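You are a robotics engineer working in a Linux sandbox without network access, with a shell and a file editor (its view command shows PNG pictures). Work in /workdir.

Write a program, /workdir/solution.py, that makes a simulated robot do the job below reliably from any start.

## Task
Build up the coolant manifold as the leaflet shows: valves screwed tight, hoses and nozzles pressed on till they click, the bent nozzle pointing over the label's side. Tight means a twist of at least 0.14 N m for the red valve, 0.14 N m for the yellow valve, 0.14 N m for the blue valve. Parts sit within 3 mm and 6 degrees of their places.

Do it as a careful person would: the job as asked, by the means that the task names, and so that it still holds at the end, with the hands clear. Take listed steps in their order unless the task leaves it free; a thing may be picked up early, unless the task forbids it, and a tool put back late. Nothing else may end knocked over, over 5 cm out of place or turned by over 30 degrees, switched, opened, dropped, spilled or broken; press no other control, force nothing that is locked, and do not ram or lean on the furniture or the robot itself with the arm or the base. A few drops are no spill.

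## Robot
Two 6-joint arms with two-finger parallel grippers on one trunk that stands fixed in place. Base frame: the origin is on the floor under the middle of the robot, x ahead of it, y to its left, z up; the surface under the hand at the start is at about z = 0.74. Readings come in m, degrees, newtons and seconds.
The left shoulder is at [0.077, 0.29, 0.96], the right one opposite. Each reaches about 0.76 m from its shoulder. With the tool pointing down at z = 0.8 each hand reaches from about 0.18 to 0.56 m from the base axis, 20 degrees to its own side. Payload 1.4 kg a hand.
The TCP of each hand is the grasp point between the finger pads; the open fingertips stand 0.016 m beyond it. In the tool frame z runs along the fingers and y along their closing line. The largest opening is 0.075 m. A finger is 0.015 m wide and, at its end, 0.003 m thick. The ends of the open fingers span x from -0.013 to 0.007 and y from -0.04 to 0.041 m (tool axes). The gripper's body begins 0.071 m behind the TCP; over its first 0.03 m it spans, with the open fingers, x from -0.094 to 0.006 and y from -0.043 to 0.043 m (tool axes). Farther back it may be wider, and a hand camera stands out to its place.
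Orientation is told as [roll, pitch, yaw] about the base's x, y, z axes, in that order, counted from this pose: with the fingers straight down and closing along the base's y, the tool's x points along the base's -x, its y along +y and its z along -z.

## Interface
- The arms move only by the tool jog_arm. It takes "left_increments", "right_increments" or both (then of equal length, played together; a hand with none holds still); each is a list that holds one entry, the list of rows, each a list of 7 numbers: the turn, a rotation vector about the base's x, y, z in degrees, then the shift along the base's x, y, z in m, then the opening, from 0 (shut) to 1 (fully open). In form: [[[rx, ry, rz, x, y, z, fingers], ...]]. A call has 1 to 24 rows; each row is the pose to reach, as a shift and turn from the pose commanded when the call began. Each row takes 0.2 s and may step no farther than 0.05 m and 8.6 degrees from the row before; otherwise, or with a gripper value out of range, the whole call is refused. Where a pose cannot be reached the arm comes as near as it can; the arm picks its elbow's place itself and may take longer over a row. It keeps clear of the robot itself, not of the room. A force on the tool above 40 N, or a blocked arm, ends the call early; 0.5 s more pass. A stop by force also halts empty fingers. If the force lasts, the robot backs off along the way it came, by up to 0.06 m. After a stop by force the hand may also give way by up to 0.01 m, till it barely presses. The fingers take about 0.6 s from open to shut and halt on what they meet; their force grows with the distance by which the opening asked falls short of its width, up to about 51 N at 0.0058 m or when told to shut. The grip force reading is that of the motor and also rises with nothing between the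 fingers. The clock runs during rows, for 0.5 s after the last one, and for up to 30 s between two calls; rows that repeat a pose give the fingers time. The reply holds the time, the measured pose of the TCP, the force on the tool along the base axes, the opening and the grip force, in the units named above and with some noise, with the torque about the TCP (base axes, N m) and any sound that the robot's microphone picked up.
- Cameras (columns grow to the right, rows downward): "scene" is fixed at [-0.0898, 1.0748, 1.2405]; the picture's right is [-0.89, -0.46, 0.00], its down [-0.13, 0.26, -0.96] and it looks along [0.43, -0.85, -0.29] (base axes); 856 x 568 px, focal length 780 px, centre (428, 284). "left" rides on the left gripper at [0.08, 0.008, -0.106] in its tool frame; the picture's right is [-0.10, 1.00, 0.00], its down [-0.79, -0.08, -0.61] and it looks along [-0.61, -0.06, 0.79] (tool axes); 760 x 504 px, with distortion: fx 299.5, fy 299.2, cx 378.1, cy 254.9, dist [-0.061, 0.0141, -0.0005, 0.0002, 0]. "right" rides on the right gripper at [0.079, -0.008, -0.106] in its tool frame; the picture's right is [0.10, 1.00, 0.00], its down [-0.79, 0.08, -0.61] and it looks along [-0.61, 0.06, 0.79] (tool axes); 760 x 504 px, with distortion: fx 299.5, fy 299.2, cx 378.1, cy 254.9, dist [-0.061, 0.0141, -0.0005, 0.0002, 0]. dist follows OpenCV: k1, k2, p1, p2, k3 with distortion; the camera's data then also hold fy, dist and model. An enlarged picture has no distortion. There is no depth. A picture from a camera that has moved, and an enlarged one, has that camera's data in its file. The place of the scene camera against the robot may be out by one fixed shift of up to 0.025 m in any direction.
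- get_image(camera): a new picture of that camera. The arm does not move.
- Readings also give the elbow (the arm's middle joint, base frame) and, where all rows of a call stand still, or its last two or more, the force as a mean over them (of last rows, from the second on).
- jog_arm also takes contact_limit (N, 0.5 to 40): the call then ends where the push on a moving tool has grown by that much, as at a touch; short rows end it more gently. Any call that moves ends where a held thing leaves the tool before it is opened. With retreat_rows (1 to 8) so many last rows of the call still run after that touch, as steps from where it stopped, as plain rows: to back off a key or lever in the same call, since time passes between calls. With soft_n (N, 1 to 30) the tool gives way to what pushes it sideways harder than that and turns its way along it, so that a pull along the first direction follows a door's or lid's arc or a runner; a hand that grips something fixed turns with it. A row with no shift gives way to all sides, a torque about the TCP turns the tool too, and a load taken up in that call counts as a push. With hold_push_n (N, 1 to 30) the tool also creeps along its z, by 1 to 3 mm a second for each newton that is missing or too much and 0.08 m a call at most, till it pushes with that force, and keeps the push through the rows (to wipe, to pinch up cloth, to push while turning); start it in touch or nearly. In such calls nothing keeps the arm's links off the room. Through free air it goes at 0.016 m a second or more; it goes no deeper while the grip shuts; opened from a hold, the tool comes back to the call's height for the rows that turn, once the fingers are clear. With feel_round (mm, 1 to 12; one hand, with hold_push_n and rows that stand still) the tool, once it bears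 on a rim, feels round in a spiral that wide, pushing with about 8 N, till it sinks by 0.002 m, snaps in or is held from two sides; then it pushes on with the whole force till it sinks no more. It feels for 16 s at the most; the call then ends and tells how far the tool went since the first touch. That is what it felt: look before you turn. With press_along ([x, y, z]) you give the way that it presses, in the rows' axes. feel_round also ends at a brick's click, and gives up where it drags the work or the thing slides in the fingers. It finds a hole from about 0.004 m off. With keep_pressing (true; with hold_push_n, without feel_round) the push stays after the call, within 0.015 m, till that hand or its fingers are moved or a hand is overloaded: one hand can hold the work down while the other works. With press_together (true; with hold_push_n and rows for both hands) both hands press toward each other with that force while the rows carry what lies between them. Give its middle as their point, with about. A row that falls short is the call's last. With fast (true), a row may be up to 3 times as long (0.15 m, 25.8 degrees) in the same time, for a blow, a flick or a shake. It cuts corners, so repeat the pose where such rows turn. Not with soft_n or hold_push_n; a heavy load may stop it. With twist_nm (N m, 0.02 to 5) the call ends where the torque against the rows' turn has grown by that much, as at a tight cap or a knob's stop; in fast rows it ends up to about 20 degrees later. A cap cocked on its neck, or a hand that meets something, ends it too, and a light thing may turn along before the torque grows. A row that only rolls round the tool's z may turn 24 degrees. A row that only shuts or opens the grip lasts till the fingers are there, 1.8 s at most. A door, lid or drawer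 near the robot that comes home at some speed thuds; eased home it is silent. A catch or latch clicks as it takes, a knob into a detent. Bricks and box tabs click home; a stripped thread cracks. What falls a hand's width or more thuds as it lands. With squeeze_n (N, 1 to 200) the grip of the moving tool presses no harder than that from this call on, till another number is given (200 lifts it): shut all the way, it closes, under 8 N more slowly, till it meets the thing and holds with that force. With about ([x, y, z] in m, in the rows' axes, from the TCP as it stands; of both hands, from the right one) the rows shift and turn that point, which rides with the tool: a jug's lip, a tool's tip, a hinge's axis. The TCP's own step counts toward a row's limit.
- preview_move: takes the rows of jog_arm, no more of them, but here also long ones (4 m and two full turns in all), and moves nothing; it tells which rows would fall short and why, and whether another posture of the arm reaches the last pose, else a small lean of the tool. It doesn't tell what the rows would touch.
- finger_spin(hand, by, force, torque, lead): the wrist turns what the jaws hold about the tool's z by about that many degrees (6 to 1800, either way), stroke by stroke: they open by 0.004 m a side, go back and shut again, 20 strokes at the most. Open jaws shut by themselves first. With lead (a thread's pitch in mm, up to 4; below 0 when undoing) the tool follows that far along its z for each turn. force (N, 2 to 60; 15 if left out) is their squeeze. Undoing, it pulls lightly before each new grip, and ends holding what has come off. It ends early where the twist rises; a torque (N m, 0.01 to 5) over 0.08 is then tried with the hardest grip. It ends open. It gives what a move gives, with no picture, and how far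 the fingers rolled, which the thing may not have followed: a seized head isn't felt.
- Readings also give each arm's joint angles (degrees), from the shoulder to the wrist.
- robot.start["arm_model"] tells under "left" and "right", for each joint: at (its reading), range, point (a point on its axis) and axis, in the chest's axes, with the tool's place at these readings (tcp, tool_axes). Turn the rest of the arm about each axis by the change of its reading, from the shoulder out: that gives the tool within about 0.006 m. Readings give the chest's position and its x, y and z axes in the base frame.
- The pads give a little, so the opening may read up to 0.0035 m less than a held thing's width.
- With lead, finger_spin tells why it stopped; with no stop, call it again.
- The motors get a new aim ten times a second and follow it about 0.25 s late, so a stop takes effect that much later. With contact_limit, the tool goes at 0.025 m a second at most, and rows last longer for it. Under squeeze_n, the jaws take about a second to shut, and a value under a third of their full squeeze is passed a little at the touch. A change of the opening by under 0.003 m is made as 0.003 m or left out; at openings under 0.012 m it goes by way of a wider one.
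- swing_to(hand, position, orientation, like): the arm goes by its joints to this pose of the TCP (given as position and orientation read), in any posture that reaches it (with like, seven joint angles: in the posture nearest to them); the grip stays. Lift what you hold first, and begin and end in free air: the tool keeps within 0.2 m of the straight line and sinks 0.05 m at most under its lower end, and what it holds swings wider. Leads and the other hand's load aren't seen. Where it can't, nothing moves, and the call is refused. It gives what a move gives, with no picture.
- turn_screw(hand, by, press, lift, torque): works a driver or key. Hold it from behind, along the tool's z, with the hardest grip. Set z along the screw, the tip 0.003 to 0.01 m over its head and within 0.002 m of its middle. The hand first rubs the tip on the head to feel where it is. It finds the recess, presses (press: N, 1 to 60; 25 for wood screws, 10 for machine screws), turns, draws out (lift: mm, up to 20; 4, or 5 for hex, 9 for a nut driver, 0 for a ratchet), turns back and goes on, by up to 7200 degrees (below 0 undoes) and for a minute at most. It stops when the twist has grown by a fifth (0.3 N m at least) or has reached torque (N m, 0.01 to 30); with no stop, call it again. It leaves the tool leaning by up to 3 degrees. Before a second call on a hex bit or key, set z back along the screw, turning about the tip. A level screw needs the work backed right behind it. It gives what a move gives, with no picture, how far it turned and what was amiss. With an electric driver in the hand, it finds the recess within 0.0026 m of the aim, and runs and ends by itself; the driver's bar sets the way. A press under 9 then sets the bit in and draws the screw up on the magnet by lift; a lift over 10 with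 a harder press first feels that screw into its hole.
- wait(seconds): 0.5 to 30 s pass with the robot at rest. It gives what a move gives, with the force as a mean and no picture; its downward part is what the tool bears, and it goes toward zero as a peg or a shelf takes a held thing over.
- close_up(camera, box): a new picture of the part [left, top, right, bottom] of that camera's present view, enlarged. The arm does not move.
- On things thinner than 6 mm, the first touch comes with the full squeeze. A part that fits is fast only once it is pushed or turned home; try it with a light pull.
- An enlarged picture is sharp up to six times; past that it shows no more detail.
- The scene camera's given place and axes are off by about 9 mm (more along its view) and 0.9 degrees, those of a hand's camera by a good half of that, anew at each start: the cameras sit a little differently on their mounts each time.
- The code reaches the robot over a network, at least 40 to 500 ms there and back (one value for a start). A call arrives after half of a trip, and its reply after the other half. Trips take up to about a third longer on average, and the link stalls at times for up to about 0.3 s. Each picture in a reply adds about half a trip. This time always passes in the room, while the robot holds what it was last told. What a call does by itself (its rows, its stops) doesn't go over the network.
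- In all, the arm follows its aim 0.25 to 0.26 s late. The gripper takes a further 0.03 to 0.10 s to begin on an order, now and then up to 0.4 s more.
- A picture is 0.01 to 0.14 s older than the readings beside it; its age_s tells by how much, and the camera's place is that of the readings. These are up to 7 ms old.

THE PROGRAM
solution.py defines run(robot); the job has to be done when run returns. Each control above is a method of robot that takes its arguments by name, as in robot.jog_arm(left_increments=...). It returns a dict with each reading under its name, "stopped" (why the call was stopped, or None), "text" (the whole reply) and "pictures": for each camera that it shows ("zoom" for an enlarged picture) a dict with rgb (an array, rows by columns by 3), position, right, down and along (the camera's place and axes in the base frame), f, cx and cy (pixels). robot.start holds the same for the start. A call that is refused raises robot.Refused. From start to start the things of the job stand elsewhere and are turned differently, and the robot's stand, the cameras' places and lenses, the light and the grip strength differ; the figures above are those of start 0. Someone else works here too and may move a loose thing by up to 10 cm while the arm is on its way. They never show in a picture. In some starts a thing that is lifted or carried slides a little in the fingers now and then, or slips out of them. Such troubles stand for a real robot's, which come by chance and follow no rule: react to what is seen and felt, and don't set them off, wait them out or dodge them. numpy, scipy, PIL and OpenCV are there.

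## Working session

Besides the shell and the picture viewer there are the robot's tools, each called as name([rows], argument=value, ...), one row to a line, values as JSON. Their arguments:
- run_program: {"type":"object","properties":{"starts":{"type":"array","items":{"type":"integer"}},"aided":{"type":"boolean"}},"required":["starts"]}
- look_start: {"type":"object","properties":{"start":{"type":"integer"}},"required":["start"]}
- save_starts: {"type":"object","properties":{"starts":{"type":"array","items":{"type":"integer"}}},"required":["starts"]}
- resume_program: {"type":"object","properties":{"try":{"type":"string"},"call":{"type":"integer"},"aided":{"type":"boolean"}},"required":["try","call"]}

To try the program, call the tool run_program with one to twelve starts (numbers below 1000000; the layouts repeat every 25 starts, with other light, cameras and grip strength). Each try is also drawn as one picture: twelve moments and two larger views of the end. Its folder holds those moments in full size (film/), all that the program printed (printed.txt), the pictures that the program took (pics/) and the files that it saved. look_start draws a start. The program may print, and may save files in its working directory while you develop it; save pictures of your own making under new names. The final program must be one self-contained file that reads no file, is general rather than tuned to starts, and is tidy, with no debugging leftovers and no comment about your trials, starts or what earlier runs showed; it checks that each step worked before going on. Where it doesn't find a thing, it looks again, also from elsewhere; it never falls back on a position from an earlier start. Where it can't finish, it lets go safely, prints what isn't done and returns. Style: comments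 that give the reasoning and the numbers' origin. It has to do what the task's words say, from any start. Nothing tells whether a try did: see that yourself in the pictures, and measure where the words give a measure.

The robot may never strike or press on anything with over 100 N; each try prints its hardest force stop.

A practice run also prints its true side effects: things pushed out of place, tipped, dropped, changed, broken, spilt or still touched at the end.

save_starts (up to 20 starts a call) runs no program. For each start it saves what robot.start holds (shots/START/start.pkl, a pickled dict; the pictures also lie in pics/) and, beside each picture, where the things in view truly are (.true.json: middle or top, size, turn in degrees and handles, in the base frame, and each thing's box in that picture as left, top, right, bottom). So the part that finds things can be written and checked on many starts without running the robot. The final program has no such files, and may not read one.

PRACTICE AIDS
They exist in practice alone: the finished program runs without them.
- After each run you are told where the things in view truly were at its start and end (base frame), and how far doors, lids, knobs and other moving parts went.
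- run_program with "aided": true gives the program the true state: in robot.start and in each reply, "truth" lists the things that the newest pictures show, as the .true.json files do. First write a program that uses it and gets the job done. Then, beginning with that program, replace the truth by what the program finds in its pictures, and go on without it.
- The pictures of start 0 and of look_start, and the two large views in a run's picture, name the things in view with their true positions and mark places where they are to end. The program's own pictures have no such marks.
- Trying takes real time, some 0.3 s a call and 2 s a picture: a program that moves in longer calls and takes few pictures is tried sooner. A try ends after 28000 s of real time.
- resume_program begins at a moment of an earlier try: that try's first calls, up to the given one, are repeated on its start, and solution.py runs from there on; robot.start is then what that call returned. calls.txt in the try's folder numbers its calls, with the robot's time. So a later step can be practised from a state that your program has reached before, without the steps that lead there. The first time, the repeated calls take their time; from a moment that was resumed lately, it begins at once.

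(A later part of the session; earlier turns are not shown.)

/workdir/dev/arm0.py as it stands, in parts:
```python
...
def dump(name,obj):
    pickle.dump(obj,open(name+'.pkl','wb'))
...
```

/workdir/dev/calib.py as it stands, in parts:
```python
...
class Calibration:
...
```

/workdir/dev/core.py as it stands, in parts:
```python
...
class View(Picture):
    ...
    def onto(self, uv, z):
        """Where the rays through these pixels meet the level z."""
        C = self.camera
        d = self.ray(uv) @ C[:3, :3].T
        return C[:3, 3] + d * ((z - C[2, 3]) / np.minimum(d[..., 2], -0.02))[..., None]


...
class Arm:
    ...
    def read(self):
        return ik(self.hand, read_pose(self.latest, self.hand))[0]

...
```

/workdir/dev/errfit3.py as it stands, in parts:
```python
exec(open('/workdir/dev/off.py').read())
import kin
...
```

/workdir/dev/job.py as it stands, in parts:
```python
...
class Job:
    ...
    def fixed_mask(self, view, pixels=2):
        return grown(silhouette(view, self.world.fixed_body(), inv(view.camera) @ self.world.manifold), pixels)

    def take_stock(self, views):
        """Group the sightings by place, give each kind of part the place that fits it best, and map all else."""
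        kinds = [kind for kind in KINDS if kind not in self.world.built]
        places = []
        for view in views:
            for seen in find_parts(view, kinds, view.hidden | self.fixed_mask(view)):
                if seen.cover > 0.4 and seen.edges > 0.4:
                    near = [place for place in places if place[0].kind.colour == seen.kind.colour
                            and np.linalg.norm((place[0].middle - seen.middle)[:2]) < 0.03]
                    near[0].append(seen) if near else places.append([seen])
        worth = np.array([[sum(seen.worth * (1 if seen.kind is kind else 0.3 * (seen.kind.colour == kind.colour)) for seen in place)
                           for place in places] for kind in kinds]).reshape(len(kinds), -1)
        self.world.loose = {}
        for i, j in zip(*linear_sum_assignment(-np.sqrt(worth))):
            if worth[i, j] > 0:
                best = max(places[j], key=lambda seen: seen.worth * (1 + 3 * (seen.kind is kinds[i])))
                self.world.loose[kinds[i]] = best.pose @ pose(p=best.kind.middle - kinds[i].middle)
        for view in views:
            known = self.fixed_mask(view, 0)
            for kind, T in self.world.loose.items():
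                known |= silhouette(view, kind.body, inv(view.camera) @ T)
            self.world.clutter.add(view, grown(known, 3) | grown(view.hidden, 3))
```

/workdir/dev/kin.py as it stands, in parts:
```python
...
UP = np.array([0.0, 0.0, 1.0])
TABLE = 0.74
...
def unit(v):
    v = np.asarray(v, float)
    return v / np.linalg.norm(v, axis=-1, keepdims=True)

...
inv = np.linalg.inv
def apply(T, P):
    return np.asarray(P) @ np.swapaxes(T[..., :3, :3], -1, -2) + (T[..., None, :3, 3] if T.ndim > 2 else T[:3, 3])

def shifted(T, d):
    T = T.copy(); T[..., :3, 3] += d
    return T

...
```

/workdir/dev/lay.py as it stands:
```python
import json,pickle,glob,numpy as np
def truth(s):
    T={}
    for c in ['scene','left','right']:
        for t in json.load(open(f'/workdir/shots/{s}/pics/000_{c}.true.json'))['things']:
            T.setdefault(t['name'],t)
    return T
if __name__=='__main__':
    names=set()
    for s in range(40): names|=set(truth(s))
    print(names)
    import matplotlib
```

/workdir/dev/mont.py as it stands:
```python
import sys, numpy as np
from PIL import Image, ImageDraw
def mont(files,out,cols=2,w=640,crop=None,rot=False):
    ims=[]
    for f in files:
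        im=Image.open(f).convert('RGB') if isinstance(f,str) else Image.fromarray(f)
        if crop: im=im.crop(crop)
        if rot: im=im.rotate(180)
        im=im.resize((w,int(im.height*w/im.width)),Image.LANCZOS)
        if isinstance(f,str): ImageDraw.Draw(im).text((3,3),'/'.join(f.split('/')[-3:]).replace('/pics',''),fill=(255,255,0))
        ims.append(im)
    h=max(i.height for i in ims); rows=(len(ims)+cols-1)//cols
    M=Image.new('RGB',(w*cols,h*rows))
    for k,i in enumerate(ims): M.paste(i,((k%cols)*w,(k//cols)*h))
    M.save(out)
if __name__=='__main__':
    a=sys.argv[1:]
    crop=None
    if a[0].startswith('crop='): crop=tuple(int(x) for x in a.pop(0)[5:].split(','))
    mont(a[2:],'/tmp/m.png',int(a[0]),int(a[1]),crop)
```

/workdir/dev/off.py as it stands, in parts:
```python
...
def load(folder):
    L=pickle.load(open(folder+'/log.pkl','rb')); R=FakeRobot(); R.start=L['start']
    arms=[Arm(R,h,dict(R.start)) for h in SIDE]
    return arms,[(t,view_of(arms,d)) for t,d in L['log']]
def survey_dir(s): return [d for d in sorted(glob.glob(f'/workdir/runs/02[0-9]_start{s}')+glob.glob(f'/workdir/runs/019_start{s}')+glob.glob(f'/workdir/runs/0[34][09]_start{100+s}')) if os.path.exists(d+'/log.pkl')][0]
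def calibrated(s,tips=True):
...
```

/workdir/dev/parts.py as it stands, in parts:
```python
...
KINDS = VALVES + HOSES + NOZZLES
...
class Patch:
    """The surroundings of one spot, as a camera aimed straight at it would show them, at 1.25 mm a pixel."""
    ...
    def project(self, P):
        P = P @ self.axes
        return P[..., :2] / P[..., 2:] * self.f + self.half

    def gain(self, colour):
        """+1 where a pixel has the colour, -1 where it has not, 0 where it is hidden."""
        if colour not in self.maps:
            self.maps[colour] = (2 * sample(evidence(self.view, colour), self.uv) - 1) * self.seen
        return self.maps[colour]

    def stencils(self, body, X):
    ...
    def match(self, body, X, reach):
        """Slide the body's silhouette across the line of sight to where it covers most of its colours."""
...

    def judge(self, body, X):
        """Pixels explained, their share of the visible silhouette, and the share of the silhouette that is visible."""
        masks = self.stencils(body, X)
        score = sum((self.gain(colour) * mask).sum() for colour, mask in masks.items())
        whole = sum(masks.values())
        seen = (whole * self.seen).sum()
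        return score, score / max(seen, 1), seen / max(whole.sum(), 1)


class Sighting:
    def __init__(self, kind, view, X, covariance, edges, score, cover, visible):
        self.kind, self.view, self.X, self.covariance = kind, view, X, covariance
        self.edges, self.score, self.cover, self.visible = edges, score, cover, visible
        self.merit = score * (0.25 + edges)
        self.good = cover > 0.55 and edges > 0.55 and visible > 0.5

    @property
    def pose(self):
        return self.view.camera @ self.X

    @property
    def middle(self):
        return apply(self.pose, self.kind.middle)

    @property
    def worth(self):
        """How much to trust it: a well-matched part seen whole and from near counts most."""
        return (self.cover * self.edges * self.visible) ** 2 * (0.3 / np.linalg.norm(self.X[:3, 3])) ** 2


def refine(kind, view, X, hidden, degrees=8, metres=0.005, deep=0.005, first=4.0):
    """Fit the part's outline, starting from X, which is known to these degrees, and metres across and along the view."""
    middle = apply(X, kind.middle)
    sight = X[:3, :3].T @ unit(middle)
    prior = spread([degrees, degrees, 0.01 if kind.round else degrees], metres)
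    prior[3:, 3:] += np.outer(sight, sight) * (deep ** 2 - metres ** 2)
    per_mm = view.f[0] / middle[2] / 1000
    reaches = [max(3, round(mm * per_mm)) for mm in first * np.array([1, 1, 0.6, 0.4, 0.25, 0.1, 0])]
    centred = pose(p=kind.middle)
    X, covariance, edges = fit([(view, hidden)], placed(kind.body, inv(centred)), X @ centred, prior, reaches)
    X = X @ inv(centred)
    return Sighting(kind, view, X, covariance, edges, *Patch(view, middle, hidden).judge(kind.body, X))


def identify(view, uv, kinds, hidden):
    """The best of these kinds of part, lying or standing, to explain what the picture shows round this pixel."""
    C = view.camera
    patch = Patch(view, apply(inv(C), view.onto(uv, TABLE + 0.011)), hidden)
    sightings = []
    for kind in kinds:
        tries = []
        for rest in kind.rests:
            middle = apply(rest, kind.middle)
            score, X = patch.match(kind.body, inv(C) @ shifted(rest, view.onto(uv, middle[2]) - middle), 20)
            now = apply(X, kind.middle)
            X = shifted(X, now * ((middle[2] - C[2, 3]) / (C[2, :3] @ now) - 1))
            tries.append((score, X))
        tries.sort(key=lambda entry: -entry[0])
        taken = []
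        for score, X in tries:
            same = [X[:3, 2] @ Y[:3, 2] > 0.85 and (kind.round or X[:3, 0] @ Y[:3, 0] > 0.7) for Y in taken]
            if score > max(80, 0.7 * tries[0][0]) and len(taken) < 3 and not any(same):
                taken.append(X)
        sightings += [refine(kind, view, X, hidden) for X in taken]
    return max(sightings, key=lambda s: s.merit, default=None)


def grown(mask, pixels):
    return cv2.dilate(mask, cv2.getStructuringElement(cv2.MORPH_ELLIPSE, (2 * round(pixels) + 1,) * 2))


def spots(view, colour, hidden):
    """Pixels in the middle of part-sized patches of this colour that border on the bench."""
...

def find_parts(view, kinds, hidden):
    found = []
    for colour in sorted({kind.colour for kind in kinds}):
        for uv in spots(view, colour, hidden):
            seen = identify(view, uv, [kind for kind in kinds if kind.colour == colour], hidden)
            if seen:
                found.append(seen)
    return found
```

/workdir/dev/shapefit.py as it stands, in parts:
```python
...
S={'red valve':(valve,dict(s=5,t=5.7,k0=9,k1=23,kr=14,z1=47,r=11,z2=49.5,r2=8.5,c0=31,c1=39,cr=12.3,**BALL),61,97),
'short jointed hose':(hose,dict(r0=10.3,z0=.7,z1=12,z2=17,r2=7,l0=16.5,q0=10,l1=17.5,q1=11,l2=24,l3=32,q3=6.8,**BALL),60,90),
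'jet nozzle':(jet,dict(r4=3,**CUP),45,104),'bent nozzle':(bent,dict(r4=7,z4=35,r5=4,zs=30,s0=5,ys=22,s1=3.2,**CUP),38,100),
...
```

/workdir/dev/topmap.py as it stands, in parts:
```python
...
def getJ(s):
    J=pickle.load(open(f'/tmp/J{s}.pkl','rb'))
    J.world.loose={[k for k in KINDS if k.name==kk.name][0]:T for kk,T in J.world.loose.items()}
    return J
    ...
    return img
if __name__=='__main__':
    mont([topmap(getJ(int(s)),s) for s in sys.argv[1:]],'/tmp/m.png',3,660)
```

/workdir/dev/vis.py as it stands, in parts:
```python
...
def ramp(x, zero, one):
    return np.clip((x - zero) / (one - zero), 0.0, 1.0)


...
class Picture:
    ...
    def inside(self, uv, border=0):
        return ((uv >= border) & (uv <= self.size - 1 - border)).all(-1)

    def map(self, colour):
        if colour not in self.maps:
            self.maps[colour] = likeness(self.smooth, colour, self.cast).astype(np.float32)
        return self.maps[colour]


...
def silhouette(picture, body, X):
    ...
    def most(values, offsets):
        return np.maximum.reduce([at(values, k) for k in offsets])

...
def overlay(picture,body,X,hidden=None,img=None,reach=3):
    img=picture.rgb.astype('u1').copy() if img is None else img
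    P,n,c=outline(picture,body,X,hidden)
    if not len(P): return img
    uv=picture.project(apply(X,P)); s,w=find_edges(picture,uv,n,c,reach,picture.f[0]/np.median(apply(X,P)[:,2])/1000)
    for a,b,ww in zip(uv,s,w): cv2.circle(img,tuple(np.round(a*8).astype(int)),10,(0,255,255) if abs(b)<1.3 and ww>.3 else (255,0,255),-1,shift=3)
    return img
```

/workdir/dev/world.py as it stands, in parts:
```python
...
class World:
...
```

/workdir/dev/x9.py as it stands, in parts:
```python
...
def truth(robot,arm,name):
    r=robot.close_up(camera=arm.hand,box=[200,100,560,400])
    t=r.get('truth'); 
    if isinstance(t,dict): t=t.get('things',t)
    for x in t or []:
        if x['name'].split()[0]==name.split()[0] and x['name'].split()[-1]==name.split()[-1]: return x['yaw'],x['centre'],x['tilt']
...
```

View /tmp/m.png

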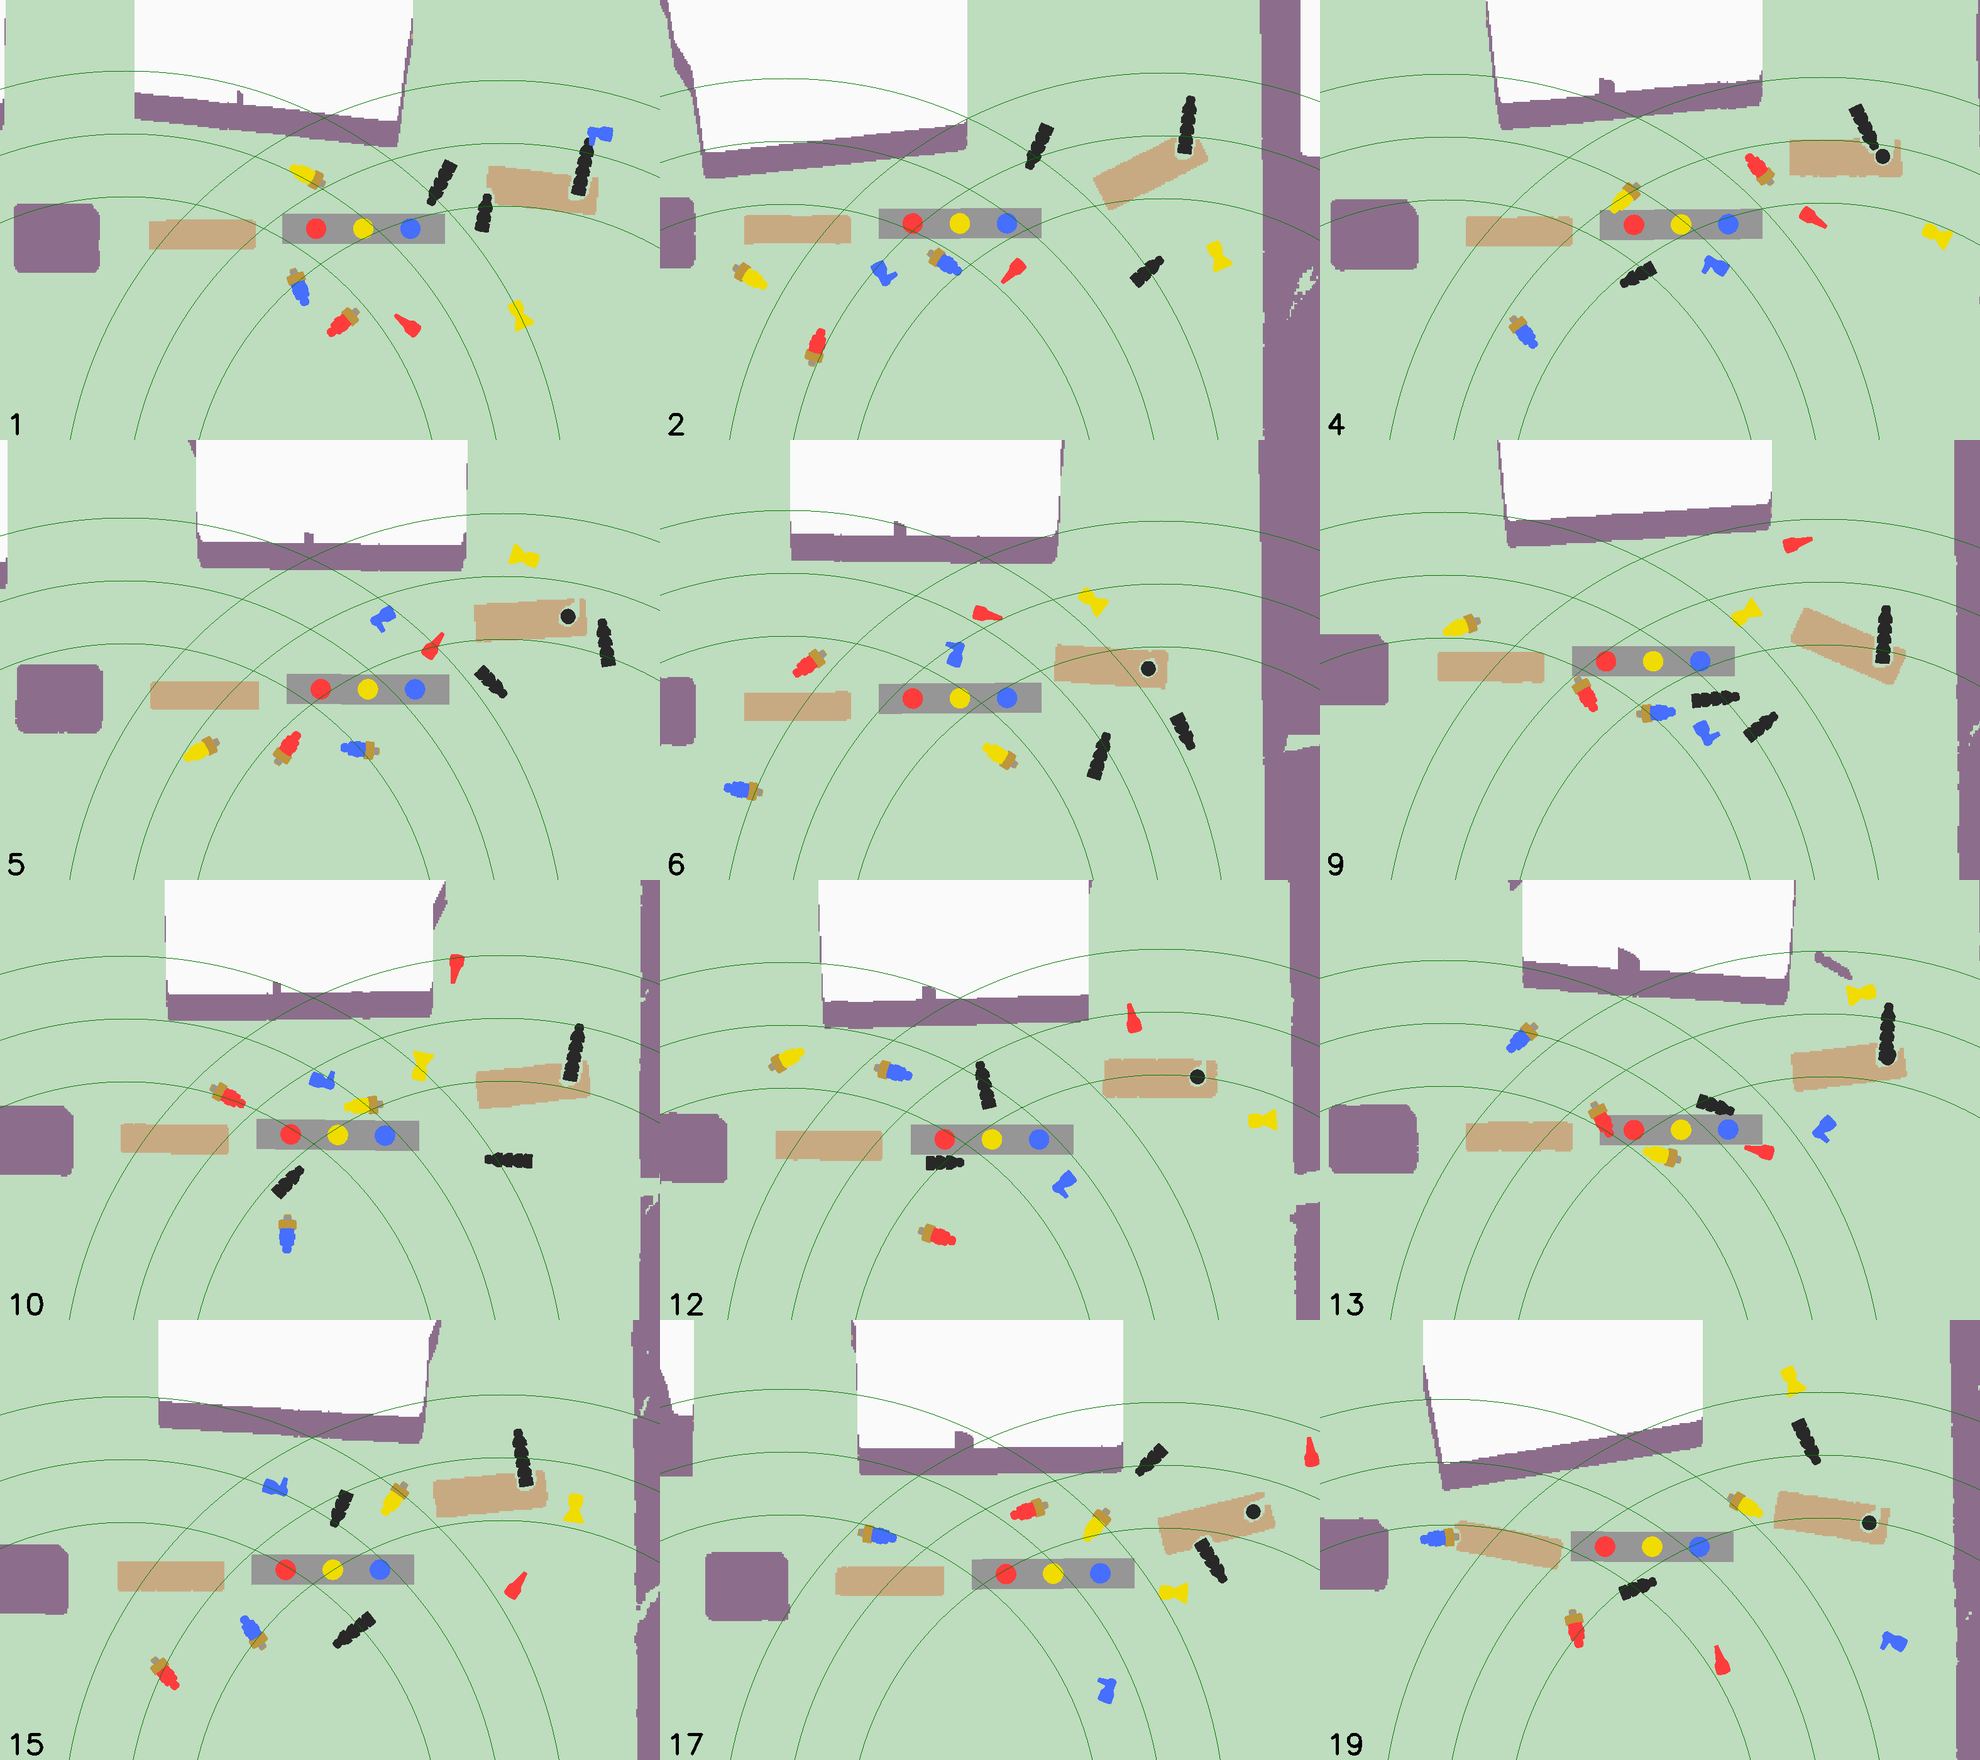

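```bash
cd /workdir/runs; for d in 035_start2 038_start2 039_start104 039_start113 040_start124; do echo $d; ls -la --time-style=full-iso $d | awk '{print $7, $9}' | sort | sed -n '2,4p;$p' ; tail -2 $d/calls.txt | cut -c1-150; done; ls -la --time-style=full-iso 035_start2/*.jpg | awk '{print substr($7,1,8), $9}'; cat 035_start2/out.txt | cut -c1-130 | head -90
```

```text
035_start2
00:00:00.000000000 calls.txt
00:00:00.000000000 film.png
08:08:11.012983390 solution.py
08:30:58.784943103 ..
200 409.1 s wait
201 409.6 s close_up
038_start2
00:00:00.000000000 calls.txt
00:00:00.000000000 film.png
08:22:31.549494258 solution.py
08:30:58.784943103 ..
180 376.3 s jog_arm
181 376.8 s close_up
039_start104
00:00:00.000000000 calls.txt
00:00:00.000000000 film.png
08:27:20.371297913 solution.py
08:30:58.784943103 ..
46 66.0 s jog_arm
47 66.1 s close_up
039_start113
00:00:00.000000000 calls.txt
00:00:00.000000000 film.png
08:27:29.235414215 solution.py
08:30:58.784943103 ..
46 63.5 s jog_arm
47 63.6 s close_up
040_start124
00:00:00.000000000 calls.txt
00:00:00.000000000 film.png
08:30:57.692364130 solution.py
08:32:31.848946504 .
46 82.8 s jog_arm
47 83.3 s close_up
08:11:32 035_start2/v116_gauge.jpg
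08:11:58 035_start2/v128_gauge.jpg
08:12:22 035_start2/v141_sight.jpg
08:12:33 035_start2/v149_held.jpg
08:12:46 035_start2/v152_aim.jpg
08:12:46 035_start2/v152_held.jpg
08:12:57 035_start2/v157_aim.jpg
08:12:57 035_start2/v157_held.jpg
08:13:44 035_start2/v178_gauge.jpg
[116 269s] gauge [0.63 0.82] [ 2.6  6.6 -0.7  0.1 -0.   0. ]
[119 274s] (-140.0, [0.53, 0.02, 0.804], 0)
[121 277s] 0.372917311371315 (-140.0, [0.53, 0.02, 0.804], 0)
[123 280s] 0.43771563665750335 (-140.0, [0.53, 0.02, 0.804], 0)
[125 284s] 0.3284303247713436 (-140.0, [0.53, 0.02, 0.804], 0)
[128 291s] gauge [0.64 0.88] [ 3.4  6.3  0.9  0.2  0.  -0. ]
[130 294s] (-140.0, [0.53, 0.02, 0.804], 0)
[132 298s] 0.4512985564641787 (-140.0, [0.53, 0.02, 0.804], 0)
[134 301s] 0.5042367529186877 (-140.0, [0.53, 0.02, 0.804], 0)
[136 304s] 0.267230755895336 (-140.0, [0.53, 0.02, 0.804], 0)
[138 308s] checkpoint screwed
[138 308s] short hose (np.float64(25.759243208451103), 'right', np.float64(70.0))
[141 316s] sight short hose True [0.76 0.88 1.  ] [ 1.5 -1.2  0.1]
[143 321s] down [ 3.7 -1.2  1.9] None [-1.7  0.3  0.1]
[144 323s] down [ 1.3  0.6 -1.9] None [-3.   0.1  0.5]
[146 326s] down [ 1.4 -0.5 -0.2] None [-1.2  0.3  0.6]
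[147 328s] shut 0.0216 0.022 58.0 [-1.   0.2  2.3]
[148 330s] lifted 0.0213 None
[149 330s] held short hose 0.96 [-17.    1.9  -0.    0.6  -0.2  -0. ] [ 3.  13.1  0.2  0.6  0.1  0.1]
[149 330s] fitting [10.68] [100.]
[151 338s] settled [1.48 1.42 0.58]
[152 338s] held short hose 1.0 [-2.8 -5.8  0.  -0.   0.1  0.2] [ 4.5 21.8  0.2  1.   0.1  0.2]
[152 338s] aim 0.8 [ 0.8 12.5 -1.  -0.7  1.7 -0.8] [4.4 6.4 7.3 0.2 1.  0.2]
[156 345s] settled [-2.17 -0.68 -4.68]
[157 345s] held short hose 0.87 [-1.7  0.5 -0.  -0.2  0.1 -0.1] [ 4.  19.3  0.2  0.9  0.1  0.2]
[157 345s] aim 0.82 [ 0.7 10.1 -1.   0.2  1.5 -0.7] [5.3 7.7 6.9 0.2 1.2 0.2]
[160 351s] 13 part in seat frame [ 2.01 14.67 21.22 -1.89 -1.74 14.11] [-3.8 -0.1 -0.1] None
[161 352s] 10 part in seat frame [ 9.85 13.21 11.82 -1.41 -3.27 12.94] [-0.2 -0.4  1.1] None
[162 354s] 7 part in seat frame [ 5.42 -1.95 25.84  0.65 -1.71  9.31] [-1.4 -0.6  0.8] None
[163 355s] 4 part in seat frame [ 8.57 -7.85 28.73  1.31 -0.99  8.78] [-1.7 -1.8  2.1] None
[164 357s] 1 part in seat frame [ 11.44 -12.1   32.49   1.38  -1.06   8.7 ] [-2.  -2.2  5.4] None
[165 359s] -2 part in seat frame [ 15.44 -21.29  34.85   1.38  -1.07   8.18] [-5.4 -4.3  6.5] None
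[165 359s] checkpoint in
[167 360s] push 4 part [  0.04 -34.54  17.77   0.02  -0.74  -1.06] [ 4.3  0.1 10.6] 53 None {'heard': 'snap'} (-72.0, [0.53, 0.02,
[169 362s] push 8 part [  1.41 -34.19  10.74  -0.04   0.26  -2.4 ] [ 4.1  1.  14. ] 79 None {} (-72.0, [0.53, 0.02, 0.852], 0)
[171 365s] push 12 part [  7.51 -31.12   9.59  -0.6    1.56  -4.2 ] [ 6.4  0.8 15.1] 104 None {} (-72.0, [0.53, 0.02, 0.852], 0)
[173 367s] push 14 part [  8.21 -29.23   6.09  -0.66   1.49  -4.55] [ 3.6  0.4 16.3] 118 None {} (-72.0, [0.53, 0.02, 0.852], 0)
[174 370s] 30.0 -30.0 [-0.    0.39  0.23  0.39  0.17 -0.  ] [ 31.97  57.72  47.67  50.59 -18.28 -34.02] 5.061636315911333
[178 376s] gauge [0.91 0.9 ] [ 9.7 13.6 -3.1 -0.5  0.2  0.4]
[178 376s] [ 9.68 13.6  -3.1  -0.53  0.19  0.39]
[185 388s] checkpoint top
[187 390s] push 10 part [ 7.32  5.92 -1.71 -1.18  1.1  -2.75] [-0.2 -0.7 12.6] 83 None {} (-72.0, [0.53, 0.02, 0.852], 0)
[189 393s] push 16 part [12.67  8.71  0.45 -1.04  3.07 -4.84] [-0.1 -0.7 19. ] 116 None {} (-72.0, [0.53, 0.02, 0.852], 0)
[191 395s] push 18 part [18.75 12.93  3.82 -2.17  4.2  -6.81] [ 0.3 -0.3 21.5] 125 None {} (-72.0, [0.53, 0.02, 0.852], 0)
[193 397s] push 20 part [18.62 12.89  5.37 -2.73  4.18 -7.2 ] [ 1.2  0.6 24.2] 135 None {} (-72.0, [0.53, 0.02, 0.852], 0)
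[195 400s] push 22 part [19.43 14.35  7.24 -3.12  4.67 -7.89] [-0.3 -0.9 24.4] 145 None {} (-72.0, [0.53, 0.02, 0.852], 0)
[197 403s] hold 26 part [-5.09  0.97  6.65 -0.7  -0.96  0.04] [-2.  -0.7  5. ] 155 stopped in row 7 (right hand): the arm was bloc
[199 406s] hold 30 part [-26.73 -16.57   7.18   0.59  -1.26  -3.26] [-3.7 -3.4 19. ] 153 None {'stops so far': 1} (-72.0, [0.53, 0
[201 409s] wait part [-30.2  -23.68   8.25   0.83  -1.52  -4.38] [-5.  -5.7 22. ] 153 None {'stops so far': 1} (-72.0, [0.53, 0.02
```

```bash
cd /workdir/dev; python3 - <<'E'
s=open('parts.py').read()
old=s[s.index("def identify("):s.index("def grown(")]
new='''def identify(view, uv, kinds, hidden):
    """Those of these kinds of part, lying or standing, that best explain what the picture shows round this pixel."""
    C = view.camera
    patch = Patch(view, apply(inv(C), view.onto(uv, TABLE + 0.011)), hidden)
    sightings = []
    for kind in kinds:
        tries = []
        for rest in kind.rests:
            middle = apply(rest, kind.middle)
            score, X = patch.match(kind.body, inv(C) @ shifted(rest, view.onto(uv, middle[2]) - middle), 20)
            now = apply(X, kind.middle)
            X = shifted(X, now * ((middle[2] - C[2, 3]) / (C[2, :3] @ now) - 1))
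            tries.append((score, X))
        tries.sort(key=lambda entry: -entry[0])
        taken = []
        for score, X in tries:
            same = [X[:3, 2] @ Y[:3, 2] > 0.85 and (kind.round or X[:3, 0] @ Y[:3, 0] > 0.7) for Y in taken]
            if score > max(80, 0.7 * tries[0][0]) and len(taken) < 3 and not any(same):
                taken.append(X)
        sightings += [refine(kind, view, X, hidden) for X in taken]
    best = max([seen.merit for seen in sightings], default=0)
    return [seen for seen in sightings if seen.merit > 0.55 * best and seen.cover > 0.4 and seen.edges > 0.35]


'''
s=s.replace(old,new)
old=s[s.index("def find_parts("):]
new='''def find_parts(views, kinds):
    """The poses of these kinds of part in (view, hidden pixels) pairs. One picture can't tell a standing hose from
    one that lies pointing away, so every reading of every picture is held against all the other pictures."""
    found = {}
    for colour in sorted({kind.colour for kind in kinds}):
        alike = [kind for kind in kinds if kind.colour == colour]
        sightings = [seen for view, hidden in views for uv in spots(view, colour, hidden) for seen in identify(view, uv, alike, hidden)]
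        for seen in sightings:
            seen.compare(views)
        best = 0, {}
        for order in itertools.permutations(alike):
            chosen = {}
            for kind in order:
                free = [seen for seen in sightings if seen.kind is kind and seen.support > 0
                        and not any(seen.overlaps(other) for other in chosen.values())]
                if free:
                    chosen[kind] = max(free, key=lambda seen: seen.support)
            best = max(best, (sum(seen.support for seen in chosen.values()), chosen), key=lambda entry: entry[0])
        found.update(best[1])
    return found
'''
s=s.replace(old,new)
s=s.replace('''    @property
    def worth(self):
        """How much to trust it: a well-matched part seen whole and from near counts most."""
        return (self.cover * self.edges * self.visible) ** 2 * (0.3 / np.linalg.norm(self.X[:3, 3])) ** 2
''','''    def compare(self, views):
        """Add up what this reading explains in all these pictures, near ones counting most; it may be 4 mm off in each."""
        pose_, self.support = self.pose, 0.0
        for view, hidden in views:
            X = inv(view.camera) @ pose_
            middle = apply(X, self.kind.middle)
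            if middle[2] > 0.1 and view.inside(view.project(middle), 5):
                self.support += Patch(view, middle, hidden, 48).match(self.kind.body, X, 3)[0] * min(1, 0.35 / middle[2]) ** 2
        self.support *= (1 + self.edges) * (1 + 0.3 * self.visible)

    def overlaps(self, other):
        """Whether the two claim the same place, or the same pixels of the picture that one of them comes from."""
        def distance(a, b):
            X = inv(a.view.camera) @ b.pose
            sight = unit(apply(a.X, a.kind.middle))
            axis = apply(X, np.outer(np.linspace(0.1, 0.9, 9) * b.kind.length, UP))
            return np.linalg.norm(np.cross(axis, sight), axis=1).min()
        return min(distance(self, other), distance(other, self)) < 0.009
''')
open('parts.py','w').write(s)
s=open('job.py').read()
old=s[s.index("    def take_stock("):s.index("        for view in views:\n            known =")]
new='''    def take_stock(self, views):
        """Find the loose parts in these pictures, and map all else that stands on the bench."""
        found = find_parts([(view, view.hidden | self.fixed_mask(view)) for view in views], [kind for kind in KINDS if kind not in self.world.built])
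        self.world.loose = {kind: seen.pose for kind, seen in found.items()}
        self.found = found
'''
s=s.replace(old,new)
open('job.py','w').write(s)
E
cat > stock.py <<'E'
exec(open('/workdir/dev/off.py').read())
from job import *
import job
job.note=print
NAMES={k:(k.name.replace(' hose',' jointed hose')) for k in KINDS}
def make(s):
    f=f'/tmp/cal{s}.pkl'
    if not os.path.exists(f):
        arms,cal,V,bad=calibrated(s); pickle.dump((cal.place,[(a.errors,a.tips) for a in arms]),open(f,'wb'))
    arms,V=load(survey_dir(s)); cal=Calibration(arms); cal.place,e=pickle.load(open(f,'rb'))
    for a,x in zip(arms,e): a.errors,a.tips=x
    J=Job.__new__(Job); J.arms=arms; J.calibration=cal; J.world=World(cal); J.held={}
    J.take_stock([v for t,v in V if t=='wide']); return J
if __name__=='__main__':
  for s in map(int,sys.argv[1:]):
    t0=time.time(); J=make(s); tr=truth(s); E={}
    for k in KINDS:
        if k in J.world.loose and NAMES[k] in tr: E[k]=(apply(J.world.loose[k],k.middle)-tr[NAMES[k]]['centre'])*1000
    med=np.median(list(E.values()),0)
    print('layout',s,'%.0fs'%(time.time()-t0),'missing',[k.name for k in KINDS if k not in J.world.loose],
      [(k.name,(e-med).round().tolist(),round(np.degrees(np.arccos(J.world.loose[k][2,2]))),tr[NAMES[k]]['tilt']) for k,e in E.items() if np.linalg.norm(e-med)>9 or abs(np.degrees(np.arccos(J.world.loose[k][2,2]))-tr[NAMES[k]]['tilt'])>7],flush=True)
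    del J.found
    for a in J.arms: a.lens.rgb=a.lens.smooth=None
    pickle.dump(J,open(f'/tmp/J{s}.pkl','wb'))
E
cat > both.sh <<'E'
#!/bin/bash
export OMP_NUM_THREADS=1 OPENBLAS_NUM_THREADS=1
(python3 $1 0 1 2 3 4 5 6 7 8 9 10 11 12 > /tmp/a.txt 2>&1 &  python3 $1 13 14 15 16 17 18 19 20 21 22 23 24 > /tmp/b.txt 2>&1; wait); cat /tmp/a.txt /tmp/b.txt | cut -c1-${2:-260}
E
chmod +x both.sh; time ./both.sh stock.py
```

```text
layout 0 17s missing [] []
layout 1 18s missing [] []
layout 2 18s missing [] []
layout 3 18s missing [] []
layout 4 18s missing [] [('fan nozzle', [60.0, 486.0, 1.0], 104, 104)]
layout 5 17s missing [] [('medium hose', [102.0, -106.0, 1.0], 90, 90), ('jet nozzle', [-81.0, 539.0, -3.0], 101, 104), ('fan nozzle', [-10.0, 2.0, 0.0], 107, 104)]
layout 6 17s missing [] []
layout 7 22s missing [] []
layout 8 22s missing [] []
layout 9 21s missing [] []
layout 10 21s missing [] [('jet nozzle', [-264.0, 610.0, -2.0], 105, 104)]
layout 11 19s missing [] []
layout 12 23s missing [] []
layout 13 19s missing [] [('jet nozzle', [31.0, 547.0, -2.0], 105, 104)]
layout 14 21s missing [] []
layout 15 19s missing [] [('bent nozzle', [-9.0, 0.0, 1.0], 99, 100)]
layout 16 17s missing [] []
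layout 17 19s missing [] [('medium hose', [6.0, -3.0, -3.0], 95, 103), ('bent nozzle', [0.0, -9.0, 3.0], 99, 100)]
layout 18 20s missing [] [('yellow valve', [9.0, -6.0, -2.0], 96, 80)]
layout 19 20s missing [] [('fan nozzle', [-14.0, 1.0, 0.0], 103, 104)]
layout 20 21s missing [] []
layout 21 25s missing [] []
layout 22 23s missing [] []
layout 23 20s missing [] []
layout 24 20s missing [] []
real	4m13.018s
user	8m11.374s
sys	0m2.621s
```

```bash
cd /workdir/dev; python3 - <<'E'
s=open('parts.py').read()
old=s[s.index("    def overlaps("):s.index("def refine(")]
new='''    def covered_by(self, other):
        """Whether the other part, if it is there, accounts for the pixels that this reading comes from."""
        X = inv(self.view.camera) @ other.pose
        if np.linalg.norm(np.cross(apply(X, other.kind.middle), unit(apply(self.X, self.kind.middle)))) > 0.07:
            return False
        own = silhouette(self.view, self.kind.body, self.X)
        return (own & grown(silhouette(self.view, other.kind.body, X), 4)).sum() > 0.45 * own.sum()


'''
s=s.replace(old,new)
old=s[s.index("        best = 0, {}"):s.index("        found.update(best[1])")]
new='''        sightings.sort(key=lambda seen: -seen.support)
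        best = 0, {}
        for order in itertools.permutations(alike):
            chosen = {}
            for kind in order:
                for seen in sightings:
                    if seen.kind is kind and seen.support > 0 and not any(
                            seen.covered_by(other) or other.covered_by(seen) for other in chosen.values()):
                        chosen[kind] = seen
                        break
            best = max(best, (sum(seen.support for seen in chosen.values()), chosen), key=lambda entry: entry[0])
'''
s=s.replace(old,new)
open('parts.py','w').write(s)
E
export OMP_NUM_THREADS=1; (python3 stock.py 4 5 & python3 stock.py 10 13; wait)
```

```text
layout 4 17s missing [] []
layout 10 17s missing [] [('jet nozzle', [-264.0, 610.0, -2.0], 105, 104)]
layout 5 15s missing [] [('medium hose', [102.0, -106.0, 1.0], 90, 90), ('jet nozzle', [-81.0, 539.0, -3.0], 101, 104), ('fan nozzle', [-10.0, 2.0, 0.0], 107, 104)]
layout 13 16s missing [] [('jet nozzle', [31.0, 547.0, -2.0], 105, 104)]
```

```bash
cd /workdir/dev; cat > /tmp/t3.py <<'E'
exec(open('/workdir/dev/stock.py').read().split("if __name__")[0])
ims=[]
for s,names in ((5,('medium hose','jet nozzle','red valve')),(10,('jet nozzle','red valve')),(13,('jet nozzle','red valve'))):
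    J=make(s)
    for k,seen in J.found.items():
        if k.name in names:
            print(s,k.name,seen.middle*1000,np.round([seen.cover,seen.edges,seen.visible,seen.support],2).tolist())
            img=overlay(seen.view,k.body,seen.X); u,v=seen.view.project(apply(seen.X,k.middle)).astype(int)
            ims.append(np.pad(img,((100,100),(100,100),(0,0)))[v:v+200,u:u+200])
mont(ims,'/tmp/m.png',4,400)
E
python3 /tmp/t3.py
```

```text
5 medium hose [ 663.2 -571.   750.9] [0.95, 0.5, 0.96, 4528.14]
5 red valve [389.7  43.3 752.2] [0.71, 0.97, 1.0, 8106.53]
5 jet nozzle [477.1 345.9 744.5] [0.87, 0.36, 1.0, 4701.59]
10 red valve [536.6 138.3 752.3] [0.69, 0.88, 1.0, 5853.58]
10 jet nozzle [480.9 391.1 745.4] [0.86, 0.42, 1.0, 4489.44]
13 red valve [499.8  51.9 752.5] [0.7, 0.84, 0.54, 4064.86]
13 jet nozzle [479.5 352.  744.4] [0.84, 0.42, 1.0, 4323.75]
```

View /tmp/m.png

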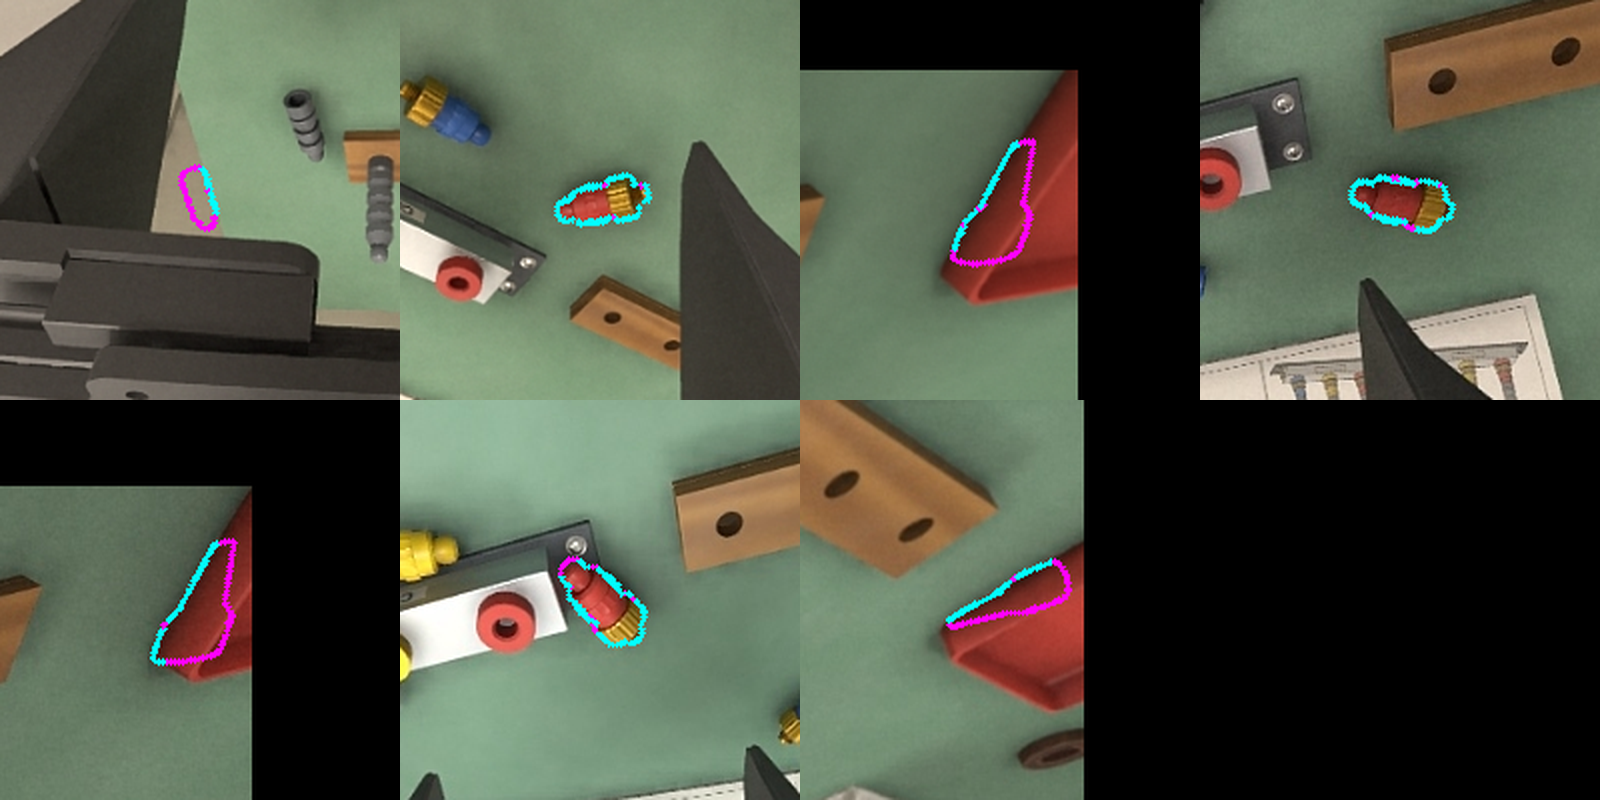

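```bash
cd /workdir/dev; python3 - <<'E'
s=open('parts.py').read()
s=s.replace('''                self.support += Patch(view, middle, hidden, 48).match(self.kind.body, X, 3)[0] * min(1, 0.35 / middle[2]) ** 2
        self.support *= (1 + self.edges) * (1 + 0.3 * self.visible)''','''                patch = Patch(view, middle, hidden, 48)
                score, X = patch.match(self.kind.body, X, 3)
                self.support += (score - 1.5 * patch.spill(self.kind, X)) * min(1, 0.35 / middle[2]) ** 2
        self.support *= ramp(self.edges, 0.3, 1.0) * (1 + 0.3 * self.visible)''')
s=s.replace('''    def judge(self, body, X):''','''    def spill(self, kind, X):
        """Pixels of the part's colour from 2 to 6 mm outside its silhouette: many where it is a piece of something larger."""
        whole = sum(self.stencils(kind.body, X).values())
        return (self.gain(kind.colour)[grown(whole, 5) > grown(whole, 2)] > 0).sum()

    def judge(self, body, X):''')
open('parts.py','w').write(s)
E
./both.sh stock.py
```

```text
layout 0 16s missing [] []
layout 1 19s missing [] []
layout 2 17s missing [] []
layout 3 17s missing [] []
layout 4 16s missing [] []
layout 5 15s missing [] [('fan nozzle', [-11.0, 7.0, 1.0], 105, 104)]
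layout 6 15s missing [] []
layout 7 17s missing [] []
layout 8 19s missing [] []
layout 9 17s missing [] []
layout 10 17s missing [] [('jet nozzle', [-263.0, 610.0, -2.0], 105, 104)]
layout 11 16s missing [] []
layout 12 20s missing [] []
layout 13 17s missing [] []
layout 14 20s missing [] []
layout 15 18s missing [] []
layout 16 15s missing [] []
layout 17 18s missing [] [('medium hose', [6.0, -3.0, -3.0], 95, 103), ('bent nozzle', [0.0, -9.0, 3.0], 99, 100)]
layout 18 20s missing [] [('yellow valve', [9.0, -7.0, -3.0], 96, 80)]
layout 19 17s missing [] [('fan nozzle', [-14.0, 1.0, 0.0], 103, 104)]
layout 20 18s missing [] []
layout 21 22s missing [] []
layout 22 20s missing [] []
layout 23 18s missing [] []
layout 24 17s missing [] []
```

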